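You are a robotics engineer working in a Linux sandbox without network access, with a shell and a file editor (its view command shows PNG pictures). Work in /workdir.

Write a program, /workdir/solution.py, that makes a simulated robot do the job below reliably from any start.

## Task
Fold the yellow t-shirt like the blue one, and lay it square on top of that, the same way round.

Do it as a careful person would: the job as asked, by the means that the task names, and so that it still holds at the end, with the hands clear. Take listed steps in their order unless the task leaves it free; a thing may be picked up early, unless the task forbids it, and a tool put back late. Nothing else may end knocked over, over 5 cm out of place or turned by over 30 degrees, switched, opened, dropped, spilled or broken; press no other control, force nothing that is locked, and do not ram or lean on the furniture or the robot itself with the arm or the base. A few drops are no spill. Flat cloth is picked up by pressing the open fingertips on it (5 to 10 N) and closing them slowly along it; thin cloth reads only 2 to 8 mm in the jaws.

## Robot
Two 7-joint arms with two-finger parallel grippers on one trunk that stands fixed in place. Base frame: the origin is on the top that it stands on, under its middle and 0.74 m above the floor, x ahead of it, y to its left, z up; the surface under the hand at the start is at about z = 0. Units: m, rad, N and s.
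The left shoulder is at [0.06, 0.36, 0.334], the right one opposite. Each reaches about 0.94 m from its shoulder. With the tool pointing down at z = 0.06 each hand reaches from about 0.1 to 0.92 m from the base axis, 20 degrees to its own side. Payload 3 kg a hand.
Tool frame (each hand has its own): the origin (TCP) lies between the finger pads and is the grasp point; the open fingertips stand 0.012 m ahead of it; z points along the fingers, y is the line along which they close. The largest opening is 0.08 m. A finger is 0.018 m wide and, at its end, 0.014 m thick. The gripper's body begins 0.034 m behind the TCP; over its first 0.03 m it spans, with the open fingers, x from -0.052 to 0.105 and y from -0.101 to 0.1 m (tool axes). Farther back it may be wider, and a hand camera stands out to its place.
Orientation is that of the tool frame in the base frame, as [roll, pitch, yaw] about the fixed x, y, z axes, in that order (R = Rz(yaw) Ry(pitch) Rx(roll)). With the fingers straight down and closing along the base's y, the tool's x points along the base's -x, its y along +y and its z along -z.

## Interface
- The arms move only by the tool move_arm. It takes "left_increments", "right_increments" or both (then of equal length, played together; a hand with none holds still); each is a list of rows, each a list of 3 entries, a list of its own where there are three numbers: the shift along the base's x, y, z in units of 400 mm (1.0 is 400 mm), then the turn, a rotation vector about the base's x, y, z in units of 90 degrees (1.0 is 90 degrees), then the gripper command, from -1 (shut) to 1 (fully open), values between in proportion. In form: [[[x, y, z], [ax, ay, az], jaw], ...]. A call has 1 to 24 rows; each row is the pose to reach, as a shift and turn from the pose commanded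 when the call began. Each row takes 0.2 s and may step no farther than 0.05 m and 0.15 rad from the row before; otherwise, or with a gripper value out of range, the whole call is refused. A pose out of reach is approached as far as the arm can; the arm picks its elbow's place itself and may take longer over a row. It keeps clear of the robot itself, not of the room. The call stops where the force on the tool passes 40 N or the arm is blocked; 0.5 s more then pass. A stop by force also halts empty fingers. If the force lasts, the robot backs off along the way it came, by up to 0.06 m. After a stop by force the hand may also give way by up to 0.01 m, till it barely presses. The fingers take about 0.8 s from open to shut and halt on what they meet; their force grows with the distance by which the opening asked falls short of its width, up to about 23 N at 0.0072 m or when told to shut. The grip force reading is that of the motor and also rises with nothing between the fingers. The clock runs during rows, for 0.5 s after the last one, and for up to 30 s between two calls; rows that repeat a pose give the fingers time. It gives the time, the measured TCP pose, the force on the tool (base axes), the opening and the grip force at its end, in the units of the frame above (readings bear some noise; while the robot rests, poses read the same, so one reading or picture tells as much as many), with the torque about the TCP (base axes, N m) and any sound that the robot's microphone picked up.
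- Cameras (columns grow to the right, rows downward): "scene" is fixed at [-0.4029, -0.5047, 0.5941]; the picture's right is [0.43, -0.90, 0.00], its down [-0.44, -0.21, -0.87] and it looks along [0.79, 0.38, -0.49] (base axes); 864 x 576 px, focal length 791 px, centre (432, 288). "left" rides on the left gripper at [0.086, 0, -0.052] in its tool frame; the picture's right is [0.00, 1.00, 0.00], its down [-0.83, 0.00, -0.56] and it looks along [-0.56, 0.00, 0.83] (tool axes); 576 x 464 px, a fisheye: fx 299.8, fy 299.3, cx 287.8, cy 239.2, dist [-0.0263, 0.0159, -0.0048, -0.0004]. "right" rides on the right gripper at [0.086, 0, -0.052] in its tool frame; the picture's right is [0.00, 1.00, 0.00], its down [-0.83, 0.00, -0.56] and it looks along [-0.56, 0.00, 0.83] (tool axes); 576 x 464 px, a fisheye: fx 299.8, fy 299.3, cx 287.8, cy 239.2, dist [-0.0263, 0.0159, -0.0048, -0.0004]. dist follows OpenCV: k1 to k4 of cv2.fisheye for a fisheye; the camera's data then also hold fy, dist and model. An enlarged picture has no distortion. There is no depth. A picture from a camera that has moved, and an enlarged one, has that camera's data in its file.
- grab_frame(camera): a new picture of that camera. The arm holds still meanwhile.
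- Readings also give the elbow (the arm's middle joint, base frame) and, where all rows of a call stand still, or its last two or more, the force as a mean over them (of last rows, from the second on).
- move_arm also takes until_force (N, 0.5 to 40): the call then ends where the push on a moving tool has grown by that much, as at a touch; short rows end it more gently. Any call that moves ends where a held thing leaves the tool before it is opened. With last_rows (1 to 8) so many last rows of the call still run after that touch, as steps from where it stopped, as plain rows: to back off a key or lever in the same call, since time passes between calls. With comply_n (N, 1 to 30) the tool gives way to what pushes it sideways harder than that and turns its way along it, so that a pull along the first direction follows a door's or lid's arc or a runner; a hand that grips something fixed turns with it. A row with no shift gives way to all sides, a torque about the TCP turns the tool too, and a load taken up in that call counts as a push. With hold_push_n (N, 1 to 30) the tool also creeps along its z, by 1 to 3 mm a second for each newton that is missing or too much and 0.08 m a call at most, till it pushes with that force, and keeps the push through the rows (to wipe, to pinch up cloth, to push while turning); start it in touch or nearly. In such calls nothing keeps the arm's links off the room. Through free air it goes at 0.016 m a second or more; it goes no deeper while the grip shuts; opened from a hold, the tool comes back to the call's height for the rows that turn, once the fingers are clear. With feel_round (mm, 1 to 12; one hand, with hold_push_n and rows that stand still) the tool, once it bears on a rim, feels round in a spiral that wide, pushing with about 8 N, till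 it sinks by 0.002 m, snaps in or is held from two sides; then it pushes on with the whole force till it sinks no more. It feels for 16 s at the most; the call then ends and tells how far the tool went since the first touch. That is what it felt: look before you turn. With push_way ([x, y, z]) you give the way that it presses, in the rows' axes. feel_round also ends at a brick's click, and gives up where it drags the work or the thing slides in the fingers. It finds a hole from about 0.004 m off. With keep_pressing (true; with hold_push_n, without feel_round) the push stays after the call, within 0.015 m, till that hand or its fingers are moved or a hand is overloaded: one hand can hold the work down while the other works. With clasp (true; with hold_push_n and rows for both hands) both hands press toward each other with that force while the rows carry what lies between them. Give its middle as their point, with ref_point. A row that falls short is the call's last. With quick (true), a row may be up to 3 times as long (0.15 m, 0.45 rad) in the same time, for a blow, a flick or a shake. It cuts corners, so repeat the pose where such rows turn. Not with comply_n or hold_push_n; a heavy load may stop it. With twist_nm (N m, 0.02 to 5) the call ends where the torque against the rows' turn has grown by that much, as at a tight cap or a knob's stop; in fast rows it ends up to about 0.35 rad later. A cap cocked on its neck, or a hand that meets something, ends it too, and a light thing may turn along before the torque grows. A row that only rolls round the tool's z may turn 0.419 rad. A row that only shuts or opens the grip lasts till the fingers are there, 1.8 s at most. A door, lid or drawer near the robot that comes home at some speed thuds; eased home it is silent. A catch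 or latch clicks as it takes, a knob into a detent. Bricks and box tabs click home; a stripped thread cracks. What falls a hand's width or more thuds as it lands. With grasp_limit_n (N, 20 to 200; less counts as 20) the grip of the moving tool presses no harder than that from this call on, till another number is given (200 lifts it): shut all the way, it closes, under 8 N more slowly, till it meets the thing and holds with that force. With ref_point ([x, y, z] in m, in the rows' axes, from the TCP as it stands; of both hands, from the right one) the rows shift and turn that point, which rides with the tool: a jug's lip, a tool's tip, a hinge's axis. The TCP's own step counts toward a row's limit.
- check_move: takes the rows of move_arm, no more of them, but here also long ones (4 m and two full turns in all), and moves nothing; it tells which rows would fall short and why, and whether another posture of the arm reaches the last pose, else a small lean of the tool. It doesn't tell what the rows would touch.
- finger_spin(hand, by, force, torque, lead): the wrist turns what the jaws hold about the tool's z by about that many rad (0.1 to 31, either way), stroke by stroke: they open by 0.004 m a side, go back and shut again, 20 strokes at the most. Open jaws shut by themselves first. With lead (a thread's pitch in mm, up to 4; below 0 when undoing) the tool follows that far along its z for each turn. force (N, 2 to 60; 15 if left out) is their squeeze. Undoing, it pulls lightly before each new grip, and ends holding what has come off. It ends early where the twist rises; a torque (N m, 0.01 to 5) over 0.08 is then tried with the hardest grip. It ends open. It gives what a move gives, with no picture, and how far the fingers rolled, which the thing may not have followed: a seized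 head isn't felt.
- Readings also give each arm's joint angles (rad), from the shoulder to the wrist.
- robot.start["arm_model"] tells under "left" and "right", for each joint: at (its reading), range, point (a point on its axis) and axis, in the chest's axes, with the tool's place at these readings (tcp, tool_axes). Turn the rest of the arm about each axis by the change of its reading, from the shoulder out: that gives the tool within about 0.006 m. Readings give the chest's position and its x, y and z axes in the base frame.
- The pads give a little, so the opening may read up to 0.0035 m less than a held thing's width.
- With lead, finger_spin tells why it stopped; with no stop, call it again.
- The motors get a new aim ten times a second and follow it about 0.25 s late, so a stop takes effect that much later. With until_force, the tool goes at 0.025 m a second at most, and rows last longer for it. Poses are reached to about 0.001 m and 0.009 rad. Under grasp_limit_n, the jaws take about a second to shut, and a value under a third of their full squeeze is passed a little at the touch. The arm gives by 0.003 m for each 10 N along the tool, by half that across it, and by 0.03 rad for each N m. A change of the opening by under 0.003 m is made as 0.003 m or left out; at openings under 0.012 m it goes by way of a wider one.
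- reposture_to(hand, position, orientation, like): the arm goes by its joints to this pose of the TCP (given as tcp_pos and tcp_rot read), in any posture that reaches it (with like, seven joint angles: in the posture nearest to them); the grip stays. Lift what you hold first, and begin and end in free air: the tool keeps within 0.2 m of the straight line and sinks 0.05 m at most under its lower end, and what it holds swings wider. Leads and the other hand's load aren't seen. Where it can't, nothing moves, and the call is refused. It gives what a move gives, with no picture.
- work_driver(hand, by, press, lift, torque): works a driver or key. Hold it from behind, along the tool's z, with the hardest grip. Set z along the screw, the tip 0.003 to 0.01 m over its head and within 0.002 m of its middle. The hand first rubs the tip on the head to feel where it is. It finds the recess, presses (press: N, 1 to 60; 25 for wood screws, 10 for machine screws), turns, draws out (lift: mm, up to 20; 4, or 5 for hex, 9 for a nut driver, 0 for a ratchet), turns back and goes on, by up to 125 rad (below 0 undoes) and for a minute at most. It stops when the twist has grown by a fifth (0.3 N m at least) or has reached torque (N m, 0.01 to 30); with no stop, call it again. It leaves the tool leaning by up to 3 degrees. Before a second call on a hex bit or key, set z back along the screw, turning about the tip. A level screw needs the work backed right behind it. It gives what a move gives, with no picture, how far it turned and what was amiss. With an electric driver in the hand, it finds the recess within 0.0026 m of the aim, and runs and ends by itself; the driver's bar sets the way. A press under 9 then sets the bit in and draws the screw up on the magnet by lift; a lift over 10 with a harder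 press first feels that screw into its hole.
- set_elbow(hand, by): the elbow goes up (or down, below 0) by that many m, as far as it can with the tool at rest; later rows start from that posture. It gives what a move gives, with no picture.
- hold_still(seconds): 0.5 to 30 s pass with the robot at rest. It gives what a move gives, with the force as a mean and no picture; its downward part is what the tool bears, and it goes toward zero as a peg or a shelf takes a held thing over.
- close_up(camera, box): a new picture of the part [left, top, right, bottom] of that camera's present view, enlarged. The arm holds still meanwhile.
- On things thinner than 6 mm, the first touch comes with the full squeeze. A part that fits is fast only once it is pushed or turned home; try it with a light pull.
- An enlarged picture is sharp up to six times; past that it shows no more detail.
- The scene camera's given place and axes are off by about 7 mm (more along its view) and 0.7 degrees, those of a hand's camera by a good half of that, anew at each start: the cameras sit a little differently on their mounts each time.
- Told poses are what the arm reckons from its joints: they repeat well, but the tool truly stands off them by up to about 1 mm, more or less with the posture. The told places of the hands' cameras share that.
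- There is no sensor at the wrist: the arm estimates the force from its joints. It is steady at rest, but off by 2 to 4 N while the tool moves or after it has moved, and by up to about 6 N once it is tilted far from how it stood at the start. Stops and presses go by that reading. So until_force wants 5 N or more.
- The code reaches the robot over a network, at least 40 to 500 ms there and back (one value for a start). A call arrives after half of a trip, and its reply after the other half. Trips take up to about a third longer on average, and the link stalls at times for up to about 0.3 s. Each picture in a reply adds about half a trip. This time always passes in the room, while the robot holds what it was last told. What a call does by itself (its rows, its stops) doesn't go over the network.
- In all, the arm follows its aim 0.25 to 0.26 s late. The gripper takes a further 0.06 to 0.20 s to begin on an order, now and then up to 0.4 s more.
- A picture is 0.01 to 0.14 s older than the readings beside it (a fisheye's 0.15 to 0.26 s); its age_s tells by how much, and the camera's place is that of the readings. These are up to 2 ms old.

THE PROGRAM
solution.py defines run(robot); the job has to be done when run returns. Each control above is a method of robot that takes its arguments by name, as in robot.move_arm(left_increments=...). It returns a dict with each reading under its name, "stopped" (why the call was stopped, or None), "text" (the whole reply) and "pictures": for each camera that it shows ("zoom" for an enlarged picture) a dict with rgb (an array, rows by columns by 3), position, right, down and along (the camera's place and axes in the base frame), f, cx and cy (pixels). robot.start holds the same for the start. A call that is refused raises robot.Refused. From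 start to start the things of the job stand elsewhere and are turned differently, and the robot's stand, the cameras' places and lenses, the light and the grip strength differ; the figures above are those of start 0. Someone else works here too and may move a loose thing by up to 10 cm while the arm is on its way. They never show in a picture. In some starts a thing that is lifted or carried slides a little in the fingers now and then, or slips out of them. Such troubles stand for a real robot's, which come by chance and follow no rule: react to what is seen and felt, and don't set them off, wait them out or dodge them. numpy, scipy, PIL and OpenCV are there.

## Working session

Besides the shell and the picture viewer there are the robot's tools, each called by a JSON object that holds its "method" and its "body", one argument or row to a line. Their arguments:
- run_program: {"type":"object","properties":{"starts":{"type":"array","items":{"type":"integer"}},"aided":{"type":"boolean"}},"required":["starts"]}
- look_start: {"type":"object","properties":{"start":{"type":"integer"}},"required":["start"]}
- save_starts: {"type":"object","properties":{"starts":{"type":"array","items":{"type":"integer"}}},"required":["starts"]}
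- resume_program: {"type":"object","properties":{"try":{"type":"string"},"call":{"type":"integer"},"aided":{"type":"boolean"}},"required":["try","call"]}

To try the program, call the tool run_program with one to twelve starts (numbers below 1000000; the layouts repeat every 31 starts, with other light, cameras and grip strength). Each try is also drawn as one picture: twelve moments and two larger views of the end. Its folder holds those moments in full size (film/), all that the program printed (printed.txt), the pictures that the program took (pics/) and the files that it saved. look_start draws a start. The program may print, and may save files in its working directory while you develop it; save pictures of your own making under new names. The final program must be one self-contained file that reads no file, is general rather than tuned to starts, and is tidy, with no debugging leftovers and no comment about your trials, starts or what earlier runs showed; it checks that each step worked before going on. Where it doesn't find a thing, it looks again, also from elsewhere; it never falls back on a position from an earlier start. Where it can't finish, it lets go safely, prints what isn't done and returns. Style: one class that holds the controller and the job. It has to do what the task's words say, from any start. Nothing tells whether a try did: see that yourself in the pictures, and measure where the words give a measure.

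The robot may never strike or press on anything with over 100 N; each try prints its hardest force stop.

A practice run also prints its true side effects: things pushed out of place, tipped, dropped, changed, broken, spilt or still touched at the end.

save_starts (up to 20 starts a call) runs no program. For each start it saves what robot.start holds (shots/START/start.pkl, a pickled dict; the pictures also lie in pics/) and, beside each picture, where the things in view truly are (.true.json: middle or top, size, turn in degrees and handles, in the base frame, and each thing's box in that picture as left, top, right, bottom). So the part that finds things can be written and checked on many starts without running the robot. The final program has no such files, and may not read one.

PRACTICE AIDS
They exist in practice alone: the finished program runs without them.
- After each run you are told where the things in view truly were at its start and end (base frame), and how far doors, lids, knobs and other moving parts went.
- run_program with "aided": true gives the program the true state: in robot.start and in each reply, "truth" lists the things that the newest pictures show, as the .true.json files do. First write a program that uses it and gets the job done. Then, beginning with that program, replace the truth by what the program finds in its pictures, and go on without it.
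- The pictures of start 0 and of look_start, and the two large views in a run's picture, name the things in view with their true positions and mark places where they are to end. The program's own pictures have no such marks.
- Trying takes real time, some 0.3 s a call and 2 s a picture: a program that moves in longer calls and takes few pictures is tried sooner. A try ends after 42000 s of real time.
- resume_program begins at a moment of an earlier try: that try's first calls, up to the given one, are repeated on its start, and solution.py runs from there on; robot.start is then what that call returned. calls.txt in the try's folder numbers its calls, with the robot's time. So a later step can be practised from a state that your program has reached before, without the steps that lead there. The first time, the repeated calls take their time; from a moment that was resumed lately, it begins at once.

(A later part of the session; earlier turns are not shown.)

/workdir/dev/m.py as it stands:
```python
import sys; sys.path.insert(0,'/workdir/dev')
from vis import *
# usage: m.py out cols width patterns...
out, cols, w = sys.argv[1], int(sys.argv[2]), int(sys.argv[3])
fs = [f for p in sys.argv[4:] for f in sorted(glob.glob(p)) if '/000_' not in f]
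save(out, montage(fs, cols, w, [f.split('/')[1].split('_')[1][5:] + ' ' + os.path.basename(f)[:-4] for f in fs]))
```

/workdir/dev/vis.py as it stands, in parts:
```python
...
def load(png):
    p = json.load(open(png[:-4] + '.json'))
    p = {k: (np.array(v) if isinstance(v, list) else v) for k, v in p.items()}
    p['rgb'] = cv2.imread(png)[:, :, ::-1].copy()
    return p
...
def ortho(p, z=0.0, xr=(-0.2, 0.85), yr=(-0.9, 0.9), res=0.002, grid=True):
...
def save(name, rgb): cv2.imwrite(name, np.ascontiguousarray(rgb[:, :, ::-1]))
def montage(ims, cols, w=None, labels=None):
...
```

```bash
cd /workdir; cat runs/011_start18/log.txt | cut -c1-330; for s in 16 17 30 9 5; do echo == $s; grep -E 'STOP|TROUBLE|faults|length|span' runs/011_start$s/log.txt | sed -E 's/l:\[.*\] (length|span)/\1/' | cut -c1-330; done
```

```text
   0.0     0 plan cost=0.06 worst=0.001
   3.8     4 <left> [[0.332, -0.188, 0.003], [0.271, -0.192, 0.002], [0.272, -0.118, 0.001], [0.269, -0.311, 0.002]] neck [0.22, -0.201, 0.002] open 0.22 top 0.065 
   3.8     5 <right> [[0.332, -0.188, 0.003], [0.271, -0.192, 0.002], [0.272, -0.118, 0.001], [0.269, -0.311, 0.002]] neck [0.22, -0.201, 0.002] open 0.22 top 0.065 
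   3.8     5 floor match=0.16200000047683716
   3.8     5 table [ 0.514 -0.82   0.572] [-0.23   0.554 -0.86   0.612]
   3.8     5 plan cost=0.06 worst=0.0
  13.4    75 pinched l:[ 0.255 -0.115  0.019 -1.372 -0.005  0.008] F[1.1, 0.7, 6.5] w=0.0078 q=[1.0, 0.5, 0.2, 2.3, -0.3, 0.3, 0.0] r:[ 0.38  -0.34   0.5    0.002  0.55  -0.002] F[0.5, -2.5, -0.4] w=0.0799 q=[-0.2, -0.4, 0.2, 2.0, 0.1, 2.1, -0.0]
  13.4    75 plan cost=0.072 worst=0.0
  19.1   156 <right> [[0.384, -0.285, 0.254], [0.484, -0.223, 0.341], [0.408, -0.207, 0.548], [0.377, -0.222, 0.341]] neck [0.398, -0.229, 0.492] open 0.11 top 0.599 
  19.1   156 state l:[ 0.4   -0.199  0.576 -1.196 -0.086  0.011] F[1.6, 1.1, -1.0] w=0.0078 q=[0.9, 0.4, 0.3, 0.9, -0.1, 1.8, -0.1] r:[ 0.4   -0.5    0.42   1.571 -0.15   0.002] F[0.5, -1.8, 0.3] w=0.0799 q=[0.1, -0.6, -0.4, 2.4, -0.1, 1.4, -1.8] length=0.37
  19.1   156 plan cost=0.044 worst=0.0
  24.4   218 <right> [[0.394, -0.214, 0.002], [0.494, -0.066, 0.002], [0.426, 0.024, 0.151], [0.392, -0.077, 0.001]] neck [0.418, -0.009, 0.095] open 0.23 top 0.203 
  24.4   219 plan cost=0.027 worst=0.0
  35.9   338 pinched l:[ 0.419  0.029  0.18  -1.2   -0.004 -0.002] F[1.0, 0.6, -0.6] w=0.0078 q=[0.6, 0.1, 0.1, 2.4, -0.0, 0.6, -0.5] r:[ 0.401 -0.197  0.016  0.899 -0.01   0.002] F[-0.6, -1.6, 8.8] w=0.0062 q=[0.4, 0.4, 0.0, 2.7, -0.1, 0.0, -0.4]
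  38.3   358 plan cost=0.048 worst=0.0
  42.8   392 <left> [[0.394, -0.217, 0.563], [0.466, -0.114, 0.353], [0.433, -0.133, 0.138], [0.415, -0.269, 0.256]] neck [0.345, -0.182, 0.166] open 0.12 top 0.584 
  42.8   392 state l:[ 0.4    0.1    0.42  -1.571 -0.141  0.002] F[1.5, 0.8, -0.8] w=0.0778 q=[0.7, -0.5, -0.1, 2.3, 0.1, 1.2, -1.0] r:[ 0.4   -0.199  0.576  1.198  0.003  0.001] F[0.4, -0.8, 1.8] w=0.0062 q=[0.4, -0.5, 0.0, 1.9, 0.0, 1.7, -0.8] length=0.566
  42.8   392 plan cost=0.036 worst=0.0
  46.7   416 <left> [[0.413, -0.448, 0.362], [0.486, -0.344, 0.154], [0.452, -0.291, 0.006], [0.424, -0.491, 0.053]] neck [0.381, -0.37, 0.002] open 0.17 top 0.384 
  46.7   416 plan cost=0.024 worst=0.0
  53.4   451 pinched l:[ 0.382 -0.272  0.015 -1.173 -0.007  0.002] F[0.9, 0.7, 6.7] w=0.0046 q=[1.0, 0.9, 0.1, 1.5, -0.2, 0.7, 0.0] r:[ 0.419 -0.43   0.376  1.196  0.004 -0.002] F[0.6, -1.8, 0.9] w=0.0062 q=[0.2, -0.6, -0.4, 2.5, -0.2, 1.2, -1.2]
  53.4   451 plan cost=0.04 worst=0.0
  58.3   493 STOP stopped in row 2 (left hand): the force on the tool changed by as much as was asked; the commanded pose now lies on the row's line, as far a
  58.3   493 state l:[ 0.439 -0.032  0.357 -1.175  0.    -0.004] F[1.6, -8.4, -1.1] w=0.0046 q=[0.7, -0.0, 0.2, 2.0, 0.0, 1.1, -0.4] r:[ 0.441 -0.543  0.359  1.199 -0.009  0.002] F[-0.7, 6.6, 0.3] w=0.0062 q=[0.2, -0.5, -0.6, 2.4, -0.3, 1.2, -1.4] span=0.511
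  58.3   497 <scene> [[0.436, -0.561, 0.345], [0.474, -0.349, 0.199], [0.452, -0.051, 0.285], [0.43, -0.341, 0.146]] neck [0.446, -0.109, 0.257] open 0.18 top 0.366 
  58.3   497 plan cost=0.12 worst=0.001
  64.3   550 plan cost=0.074 worst=0.0
  69.0   557 <right> [[0.299, -0.528, 0.002], [0.381, -0.376, 0.014], [0.306, -0.088, 0.001], [0.377, -0.362, 0.001]] neck [0.329, -0.129, 0.003] open 0.39 top 0.041 
  69.0   558   faults [(0, 'l.lag', 0.012), (3, 'r.wall', 0.02)] {'left': [[0.36, -0.27, 0.12, 0.11, -0.44, 0.17], [0.19, -0.25, 0.02, 0.4, 0.43, -0.26]], 'right': [[0.3, -0.51, 0.12, -2.19, 0.39, -0.18], [0.24, -0.63, 0.02, -1.2, 0.13, -0.19]]}
  69.0   559   faults [(3, 'r.wall', 0.018)] {'left': [[0.36, -0.27, 0.12, -3.11, -0.1, -0.0], [0.19, -0.25, 0.02, -2.68, 0.01, -0.02]], 'right': [[0.3, -0.51, 0.12, -2.11, 0.46, -0.13], [0.24, -0.63, 0.02, -1.2, 0.09, -0.13]]}
  69.0   559 plan cost=4.31 worst=0.012
  82.9   588 STOP stopped in row 6 (right hand): the force on the tool passed its limit at 51 N (the readings are from after the stop); the commanded pose is 
  82.9   588 pinched l:[ 0.359 -0.269  0.016 -3.069 -0.012  0.008] F[2.1, 0.3, 2.5] w=0.024 q=[0.9, 0.9, 0.2, 1.5, -0.3, 0.7, -1.8] r:[ 0.296 -0.508  0.015 -1.517  0.176 -0.005] F[1.1, -0.8, 13.1] w=0.0111 q=[-0.6, 0.3, 0.2, 2.9, 0.9, 0.1, 0.2]
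  87.9   624 state l:[ 0.513 -0.255  0.34  -2.552  0.75   0.007] F[0.6, -5.7, -0.3] w=0.0043 q=[1.2, 0.8, -0.1, 0.9, -0.7, 1.5, -1.4] r:[ 0.561 -0.627  0.341 -0.775 -0.719  0.794] F[0.7, 7.4, -0.7] w=0.0038 q=[0.0, -0.1, -0.6, 2.4, 1.4, 0.6, -1.3]
  87.9   627 <scene> [[0.585, -0.634, 0.351], [0.518, -0.625, 0.093], [0.474, -0.312, 0.013], [0.582, -0.277, 0.288]] neck [0.531, -0.206, 0.204] open 0.18 top 0.354 
  92.7   656 state l:[ 0.197 -0.253  0.02  -2.679  0.018 -0.022] F[2.8, -5.0, 2.2] w=0.0043 q=[1.1, 0.8, 0.2, 1.8, -0.3, 0.6, -1.1] r:[ 0.239 -0.632  0.018 -1.203  0.098 -0.126] F[1.2, 3.4, 1.7] w=0.0038 q=[-0.5, 0.3, -0.4, 2.8, 0.2, 0.2, 0.2]
  94.6   669 plan cost=0.101 worst=0.0
 103.7   686 <right> [[0.171, -0.443, 0.003], [0.382, -0.615, 0.002], [0.431, -0.313, 0.001], [0.284, -0.272, 0.01]] neck [0.311, -0.193, 0.002] open 0.7 top 0.042 
 103.7   688   faults [(0, 'l.lag', 0.008), (3, 'r.wall', 0.018)] {'left': [[0.4, -0.22, 0.12, -1.75, -0.09, -0.12], [0.2, -0.26, 0.02, -1.53, -0.21, -0.29]], 'right': [[0.35, -0.59, 0.12, -1.73, 0.09, 0.06], [0.24, -0.63, 0.02, -1.46, 0.03, -0.07]]}
 103.7   688   faults [(0, 'l.lag', 0.02), (0, 'r.lag', 0.008), (3, 'r.wall', 0.018)] {'left': [[0.4, -0.22, 0.12, -4.64, -0.11, 0.13], [0.2, -0.26, 0.02, -4.66, 0.18, 0.32]], 'right': [[0.35, -0.59, 0.12, -1.67, 0.22, 0.14], [0.24, -0.63, 0.02, -1.46, 0.02, -0.16]]}
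 103.7   688 plan cost=4.347 worst=0.014
 118.7   744 pinched l:[ 0.4   -0.221  0.014 -1.718 -0.014  0.002] F[-0.1, 0.8, 6.2] w=0.0043 q=[0.6, 0.9, 0.4, 1.6, -0.6, 0.7, -0.4] r:[ 0.348 -0.586  0.016 -1.718 -0.005  0.006] F[0.2, -0.5, 2.0] w=0.0022 q=[-0.5, 0.3, -0.1, 2.8, 0.4, 0.0, 0.7]
 124.2   774 state l:[ 0.515 -0.26   0.335 -1.456  0.023  0.775] F[0.9, 1.4, 0.1] w=0.0043 q=[0.9, 0.6, 0.2, 1.4, -1.0, 1.1, 0.0] r:[ 0.56  -0.629  0.337 -1.152 -0.45   1.051] F[0.1, 2.0, -0.4] w=0.0022 q=[-0.5, -0.1, -0.1, 2.4, 1.7, 0.7, -1.1]
 124.2   776 <scene> [[0.593, -0.61, 0.088], [0.587, -0.632, 0.28], [0.553, -0.302, 0.185], [0.506, -0.315, 0.008]] neck [0.528, -0.236, 0.251] open 0.19 top 0.341 
 128.7   803 state l:[ 0.196 -0.263  0.019 -1.526 -0.211 -0.288] F[1.5, 0.6, 1.7] w=0.0041 q=[0.6, 0.9, 0.7, 1.9, -0.4, 0.4, -0.1] r:[ 0.24  -0.63   0.018 -1.459  0.031 -0.072] F[0.1, -1.6, 3.8] w=0.0022 q=[-0.7, 0.3, -0.2, 2.9, 0.2, 0.1, 0.4]
 130.1   814 plan cost=0.196 worst=0.002
 138.6   828 <right> [[0.474, -0.595, 0.002], [0.309, -0.631, 0.008], [0.342, -0.297, 0.006], [0.484, -0.294, 0.001]] neck [0.251, -0.235, 0.002] open 0.71 top 0.03 
== 16
  18.3   110 state length=0.424
  33.4   242 state length=0.456
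  53.5   401 STOP stopped in row 2 (left hand): the force on the tool changed by as much as was asked; the commanded pose now lies on the row's line, as far a
  53.5   401 state span=0.4
  66.3   468   faults [(3, 'r.wall', 0.023)] {'left': [[0.32, -0.15, 0.12, -2.01, -0.25, -0.18], [0.19, -0.25, 0.02, -1.73, -0.07, -0.18]], 'right': [[0.33, -0.47, 0.12, -1.76, 0.26, -0.17], [0.24, -0.63, 0.02, -1.2, 0.25, -0.2]]}
  66.3   468   faults [(3, 'r.wall', 0.022)] {'left': [[0.32, -0.15, 0.12, -4.75, -0.27, 0.02], [0.19, -0.25, 0.02, -4.84, 0.12, 0.14]], 'right': [[0.33, -0.47, 0.12, -1.52, 0.38, 0.03], [0.24, -0.63, 0.02, -1.2, 0.07, -0.11]]}
 101.6   670 state TROUBLE a hand fell short of its way l:[ 0.194 -0.252  0.152 -4.819  0.147  0.147] F[-3.1, 1.2, -1.4] w=0.0398 q=[0.8, 0.5, 0.6, 2.0, -0.1, 0.6, -3.4] r:[ 0.24  -0.63   0.157 -1.645  0.206  0.173] F[1.6, -0.9, -0.5] w=0.04 q=[-0.6, -0.3, -0.5, 2.9, 0.2, 0.6, 0.4]
== 17
  24.3   169 state length=0.33
  37.1   273 STOP stopped in row 7 (right hand): the force on the tool passed its limit at 52 N (the readings are from after the stop); the commanded pose is 
  42.4   322 state length=0.5
  62.8   502 STOP stopped in row 6 (left hand): the force on the tool changed by as much as was asked; the commanded pose now lies on the row's line, as far a
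  62.8   502 state span=0.538
  74.3   561   faults [(0, 'l.lag', 0.006), (3, 'r.wall', 0.022)] {'left': [[0.23, -0.06, 0.12, -1.38, 0.03, -0.09], [0.19, -0.25, 0.02, -1.71, -0.12, -0.12]], 'right': [[0.37, -0.35, 0.12, -0.27, 0.09, -0.09], [0.24, -0.63, 0.02, -0.7, 0.09, 0.02]]}
  74.3   562   faults [(3, 'r.wall', 0.02)] {'left': [[0.23, -0.06, 0.12, -4.43, -0.01, -0.02], [0.19, -0.25, 0.02, -4.83, 0.17, 0.05]], 'right': [[0.37, -0.35, 0.12, -0.29, 0.06, -0.19], [0.24, -0.63, 0.02, -0.7, 0.02, -0.0]]}
  90.6   602 STOP stopped in row 7 (right hand): the force on the tool passed its limit at 48 N (the readings are from after the stop); the commanded pose is 
 113.9   710   faults [(0, 'l.lag', 0.021), (0, 'r.lag', 0.006), (3, 'l.wall', 0.029), (3, 'r.wall', 0.047), (4, 'r.wall', 0.013)] {'left': [[0.35, -0.29, 0.12, -1.31, -0.01, -0.08], [0.2, -0.26, 0.02, -1.59, -0.2, -0.22]], 'right': [[0.45, -0.64, 0.12, 1.89, -0.12, -0.05], [0.24, -0.63, 0.02, 1.69, 0.0, -0.0]]}
 113.9   710   faults [(0, 'l.lag', 0.023), (3, 'r.wall', 0.023), (4, 'r.joint', 0.094), (4, 'r.lag', 0.067), (5, 'r.joint', 0.096)] {'left': [[0.35, -0.29, 0.12, -1.44, -0.08, -0.31], [0.2, -0.26, 0.02, -1.55, -0.32, -0.21]], 'right': [[0.45, -0.64, 0.12, -1.05, 0.2, 0.29], [0.24, -0.63, 0.02, -1.46, 0.04, -0.18]]}
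 113.9   710 state TROUBLE no clear way for the arms l:[0.381 0.34  0.5   0.    0.548 0.   ] F[1.7, -1.1, -1.4] w=0.0788 q=[-0.3, -0.4, 0.3, 2.0, 0.1, 2.1, -0.0] r:[ 0.37  -0.36   0.5    0.006  0.548  0.004] F[-0.4, -0.8, 0.0] w=0.0794 q=[-0.5, -0.4, 0.4, 2.0, 0.1, 2.1, -0.2]
== 30
  22.6   179 state length=0.364
  38.9   318 state length=0.54
  38.9   318   faults [(0, 'l.joint', 0.082), (0, 'l.lag', 0.017), (1, 'l.joint', 0.012), (1, 'l.lag', 0.01), (1, 'l.wall', 0.044)] {'left': [[0.4, -0.22, 0.57, -1.2, -0.0, -0.19], [0.42, 0.03, 0.35, -1.19, 0.5, -0.42]], 'right': [[0.4, -0.45, 0.35, 1.57, 0.1, 0.0], [0.4, -0.27, 0.24, 1.57, 0.3, 0.0]]}
  38.9   318 state TROUBLE no clear way for the arms l:[ 0.399 -0.198  0.576 -1.196 -0.032  0.013] F[-0.6, -0.7, -2.3] w=0.0044 q=[0.9, 0.5, 0.2, 0.7, -0.1, 1.9, -0.1] r:[ 0.399 -0.5    0.42   1.568 -0.15   0.001] F[0.2, 0.7, -1.1] w=0.0775 q=[0.1, -0.6, -0.5, 2.4, -0.1, 1.4, -1.8]
== 9
  16.3   100 state length=0.502
  31.0   204 state length=0.54
  46.5   312 STOP stopped in row 2 (left hand): the force on the tool changed by as much as was asked; the commanded pose now lies on the row's line, as far a
  46.5   312 state span=0.499
  56.0   356   faults [(0, 'l.lag', 0.009), (0, 'r.lag', 0.007), (3, 'r.wall', 0.025)] {'left': [[0.43, -0.31, 0.12, -3.09, 0.05, 0.03], [0.19, -0.25, 0.02, -2.39, -0.02, 0.0]], 'right': [[0.29, -0.52, 0.12, -2.22, 0.45, -0.13], [0.24, -0.63, 0.02, -0.95, -0.0, 0.01]]}
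  56.0   356   faults [(0, 'l.lag', 0.01), (0, 'r.lag', 0.008), (3, 'r.wall', 0.024), (5, 'arms', 0.008)] {'left': [[0.43, -0.31, 0.12, 0.04, -0.01, 0.02], [0.19, -0.25, 0.02, 0.83, 0.46, 0.04]], 'right': [[0.29, -0.52, 0.12, -2.2, 0.51, -0.1], [0.24, -0.63, 0.02, -0.95, -0.0, 0.01]]}
  92.7   522   faults [(0, 'r.lag', 0.021), (1, 'r.lag', 0.01), (3, 'l.joint', 0.108), (3, 'l.lag', 0.05), (3, 'l.wall', 0.024), (3, 'r.wall', 0.032), (4, 'l.joint', 0.131), (4, 'l.lag', 0.012), (5, 'l.joint', 0.17), (5, 'arms', 0.025)] {'left': [[0.39, -0.25, 0.12, -1.51, -0.04, -0.11], [0.2, -0.31, 0.02, -1.47, 0.23, -0.48]], 
  92.7   522   faults [(0, 'l.lag', 0.007), (0, 'r.lag', 0.017), (3, 'l.joint', 0.105), (3, 'l.lag', 0.034), (3, 'l.wall', 0.04), (3, 'r.joint', 0.017), (3, 'r.wall', 0.042), (4, 'l.joint', 0.11), (4, 'l.lag', 0.008), (4, 'l.wall', 0.015), (5, 'l.joint', 0.166), (5, 'l.mast', 0.012), (5, 'arms', 0.05)] {'left': [[0.39, -0.25, 0.
  92.7   522 state TROUBLE no clear way for the arms l:[ 0.38   0.341  0.501  0.002  0.541 -0.   ] F[-3.7, 2.3, -1.0] w=0.0799 q=[0.3, -0.4, -0.2, 2.0, -0.0, 2.1, 0.1] r:[ 0.371 -0.359  0.5    0.049  0.553  0.007] F[-1.1, -0.7, 0.5] w=0.0797 q=[-0.3, -0.4, 0.3, 2.0, 0.0, 2.1, -0.2]
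== 5
  16.1   106 state length=0.396
  34.1   254 state length=0.542
  34.1   254   faults [(0, 'l.joint', 0.08), (0, 'l.lag', 0.018), (1, 'l.lag', 0.006)] {'left': [[0.4, -0.22, 0.57, -1.26, 0.02, 0.0], [0.42, 0.03, 0.35, -1.21, 0.23, 0.04]], 'right': [[0.4, -0.45, 0.35, 1.57, 0.1, 0.0], [0.4, -0.27, 0.24, 1.57, 0.3, 0.0]]}
  34.1   254 state TROUBLE no clear way for the arms l:[ 0.399 -0.198  0.576 -1.206 -0.026  0.023] F[2.1, 0.3, 1.5] w=0.0043 q=[0.9, 0.5, 0.2, 0.7, -0.2, 1.9, -0.1] r:[ 0.4   -0.5    0.42   1.573 -0.154  0.002] F[0.0, -1.6, -0.2] w=0.08 q=[0.2, -0.7, -0.5, 2.4, -0.2, 1.4, -1.8]
```

```bash
cd /workdir; python dev/m.py tmp/a.png 6 320 'runs/011_start18/v*.png' 'runs/011_start16/v*.png'; python dev/m.py tmp/b.png 6 320 'runs/011_start17/v*.png' 'runs/011_start9/v*.png' 'runs/011_start30/v*.png' 'runs/011_start5/v*.png'
```

```text
(no output)
```

View /workdir/tmp/a.png

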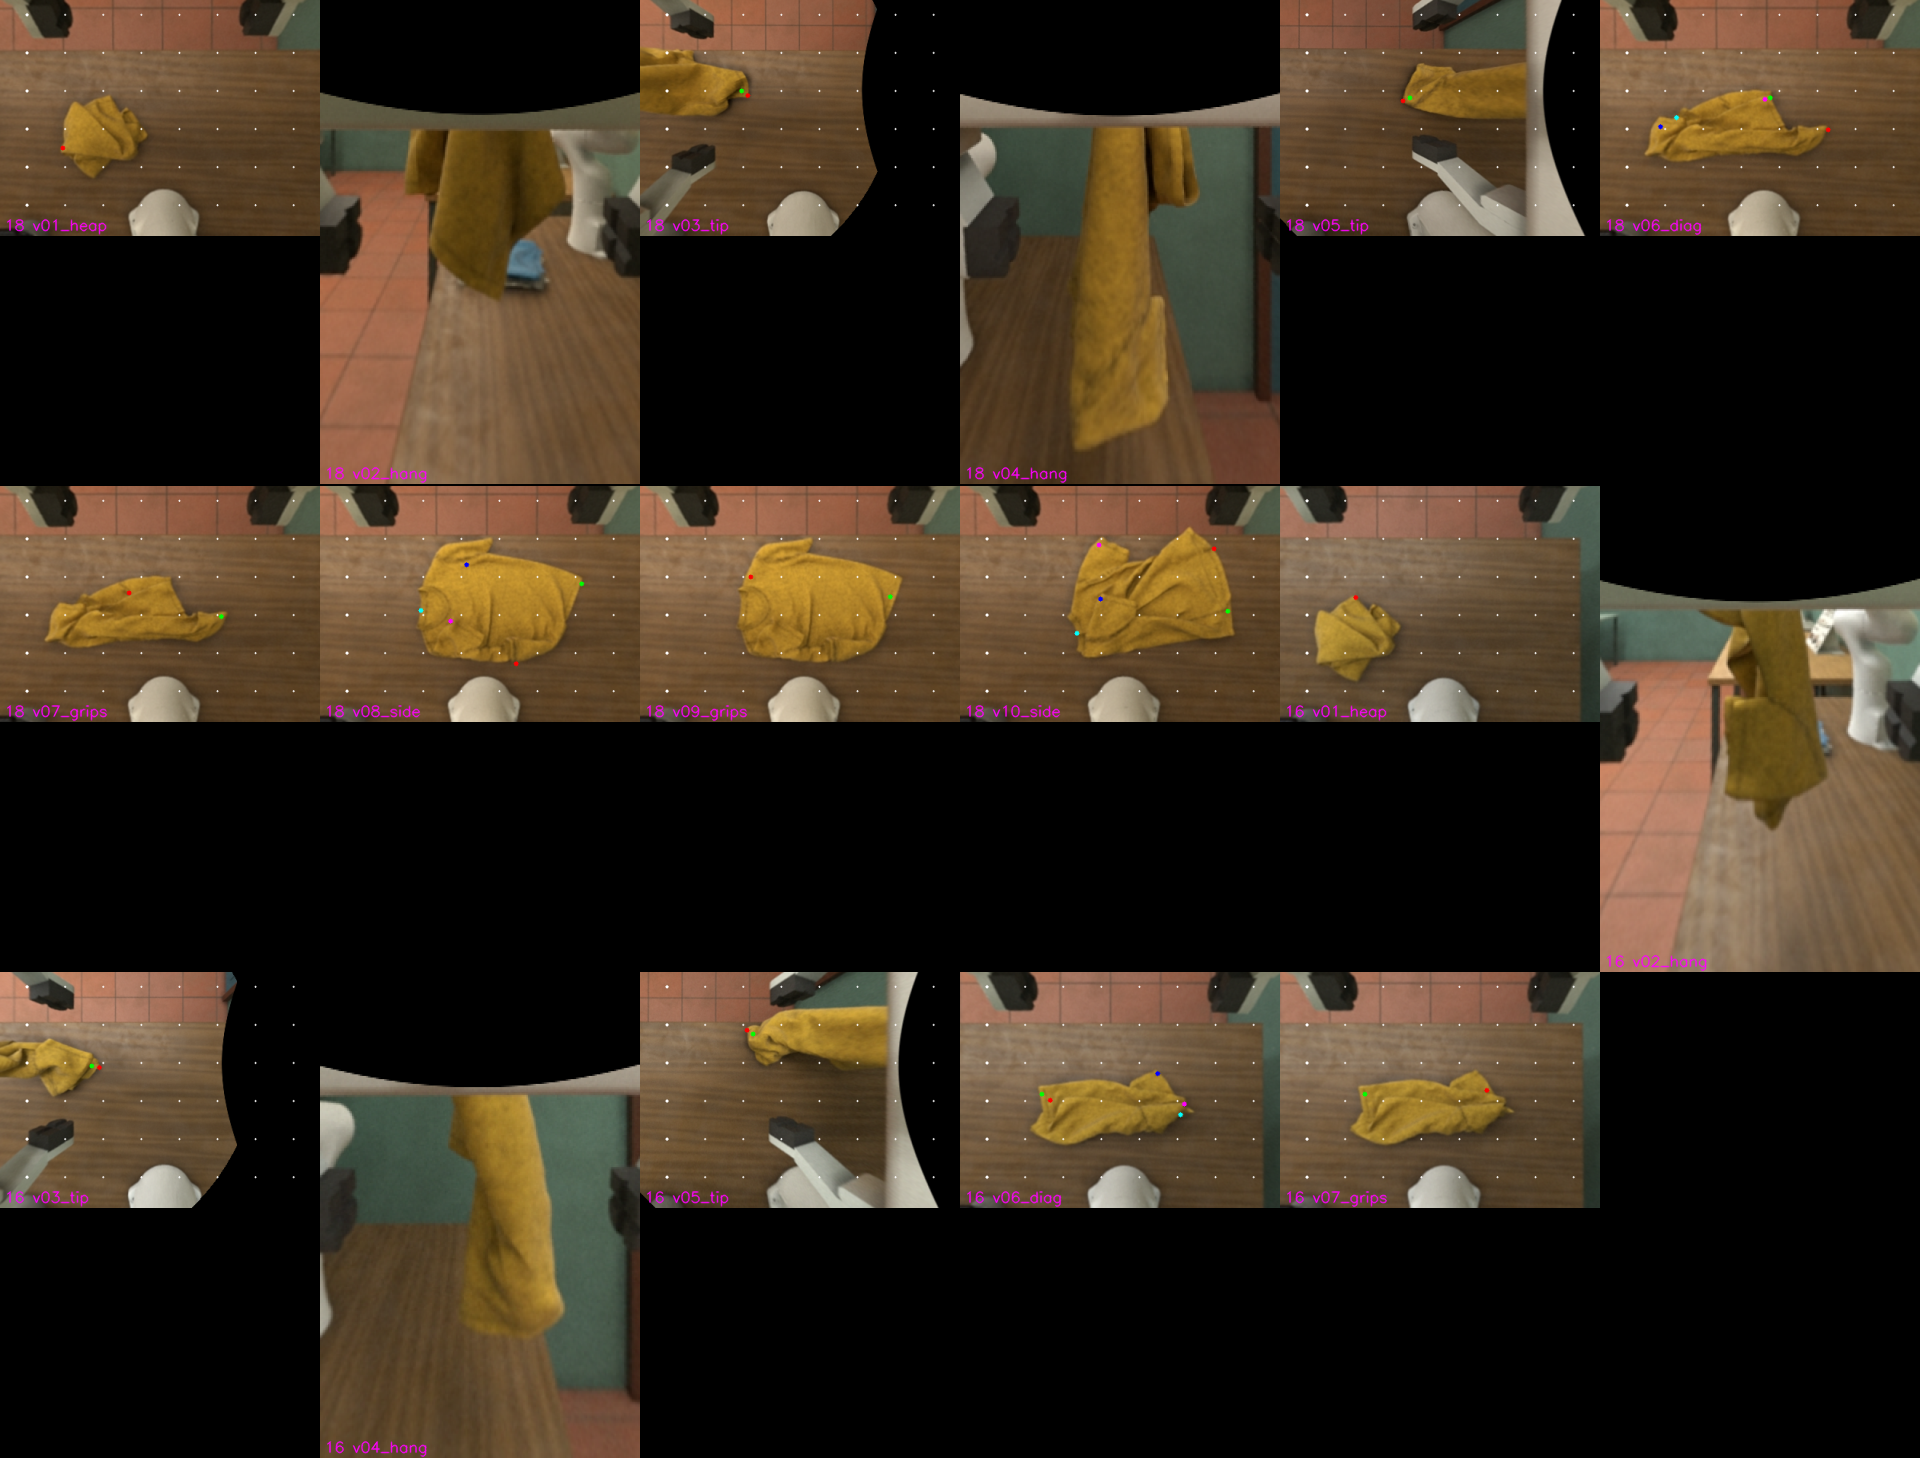

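View /workdir/tmp/b.png

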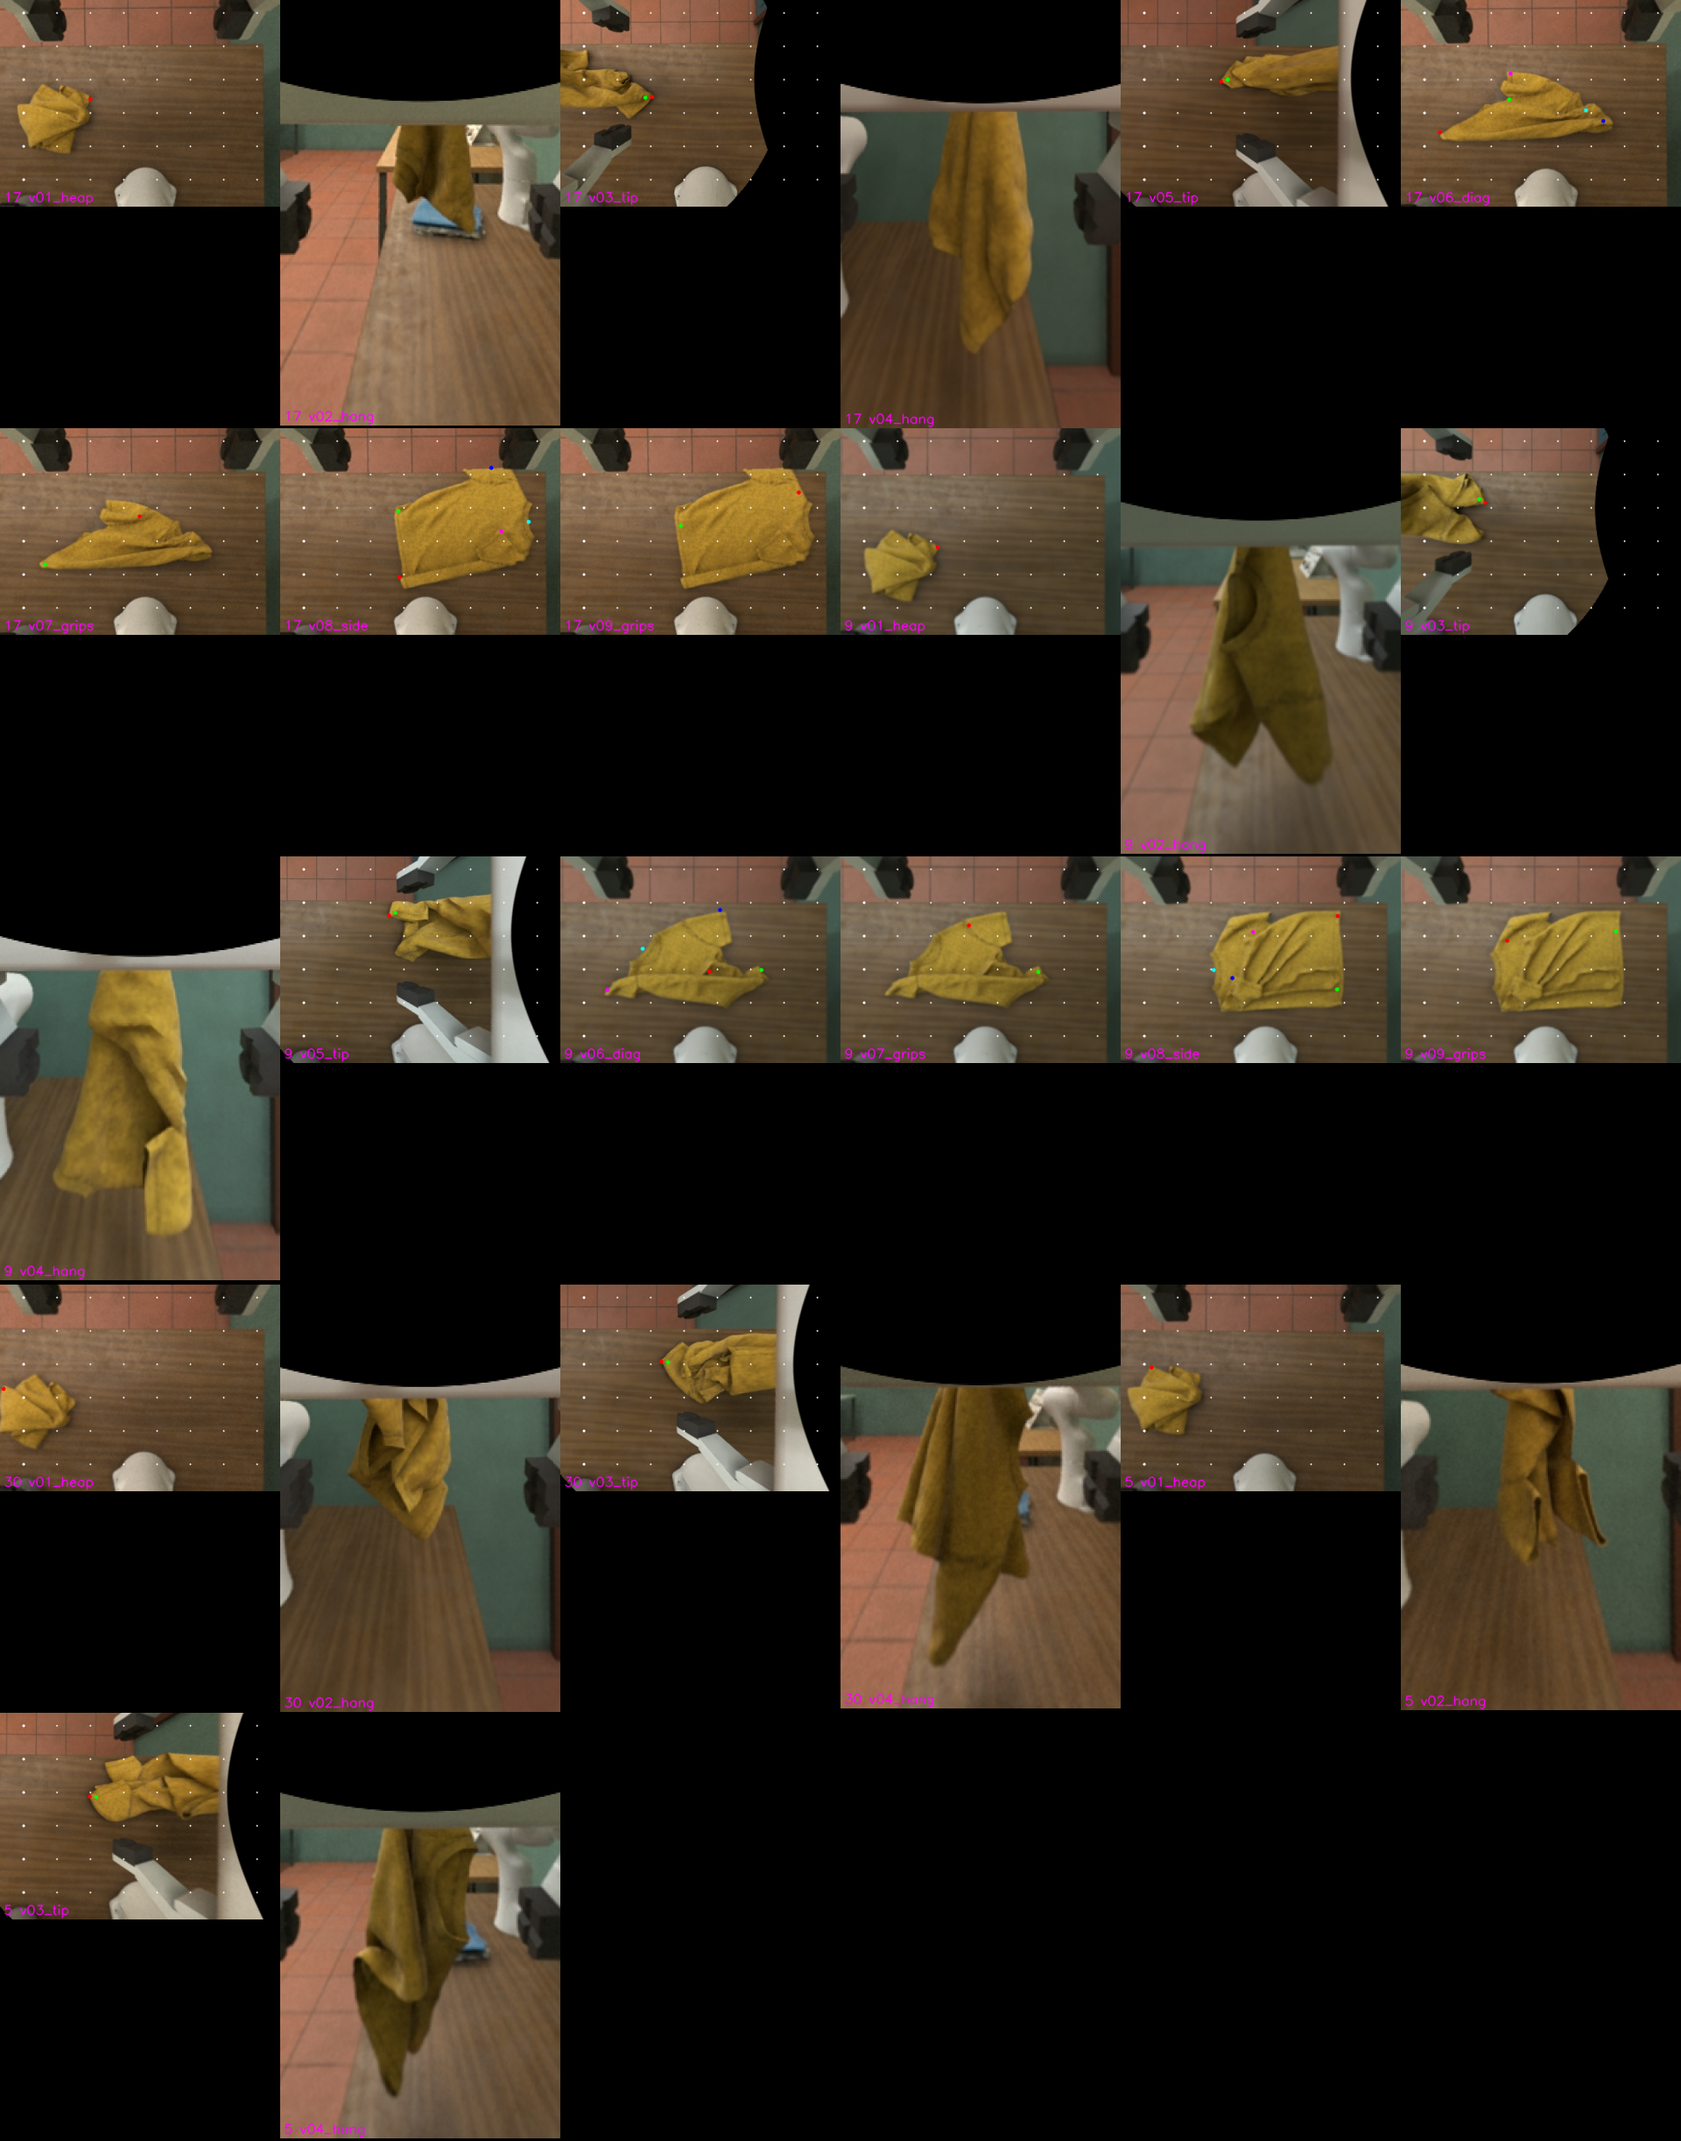

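```bash
cd /workdir; ls runs/011_start17/pics runs/011_start18/pics runs/011_start9/pics| tr '\n' ' '; python - <<'E'
import sys; sys.path.insert(0,'dev')
from vis import *
ims=[]
for s in (17,18,9):
    for f in sorted(glob.glob(f'runs/011_start{s}/pics/*zoom.png')):
        ims.append(ortho(load(f),0.004,(0.12,0.56),(-0.72,-0.14),0.0007))
save('tmp/a.png',montage(ims,2))
E
```

```text
runs/011_start17/pics: 000_left.json 000_left.png 000_right.json 000_right.png 000_scene.json 000_scene.png 002_left.json 002_left.png 003_right.json 003_right.png 010_right.json 010_right.png 013_right.json 013_right.png 020_left.json 020_left.png 022_left.json 022_left.png 030_scene.json 030_scene.png 035_right.json 035_right.png 043_scene.json 043_scene.png 050_right.json 050_right.png 052_zoom.json 052_zoom.png  runs/011_start18/pics: 000_left.json 000_left.png 000_right.json 000_right.png 000_scene.json 000_scene.png 002_left.json 002_left.png 003_right.json 003_right.png 009_right.json 009_right.png 012_right.json 012_right.png 019_left.json 019_left.png 021_left.json 021_left.png 028_scene.json 028_scene.png 033_right.json 033_right.png 042_scene.json 042_scene.png 049_right.json 049_right.png 050_zoom.json 050_zoom.png 056_scene.json 056_scene.png 062_right.json 062_right.png 063_zoom.json 063_zoom.png  runs/011_start9/pics: 000_left.json 000_left.png 000_right.json 000_right.png 000_scene.json 000_scene.png 002_left.json 002_left.png 003_right.json 003_right.png 009_right.json 009_right.png 011_right.json 011_right.png 018_left.json 018_left.png 021_left.json 021_left.png 028_scene.json 028_scene.png 033_right.json 033_right.png 042_scene.json 042_scene.png 048_right.json 048_right.png 049_zoom.json 049_zoom.png 
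```

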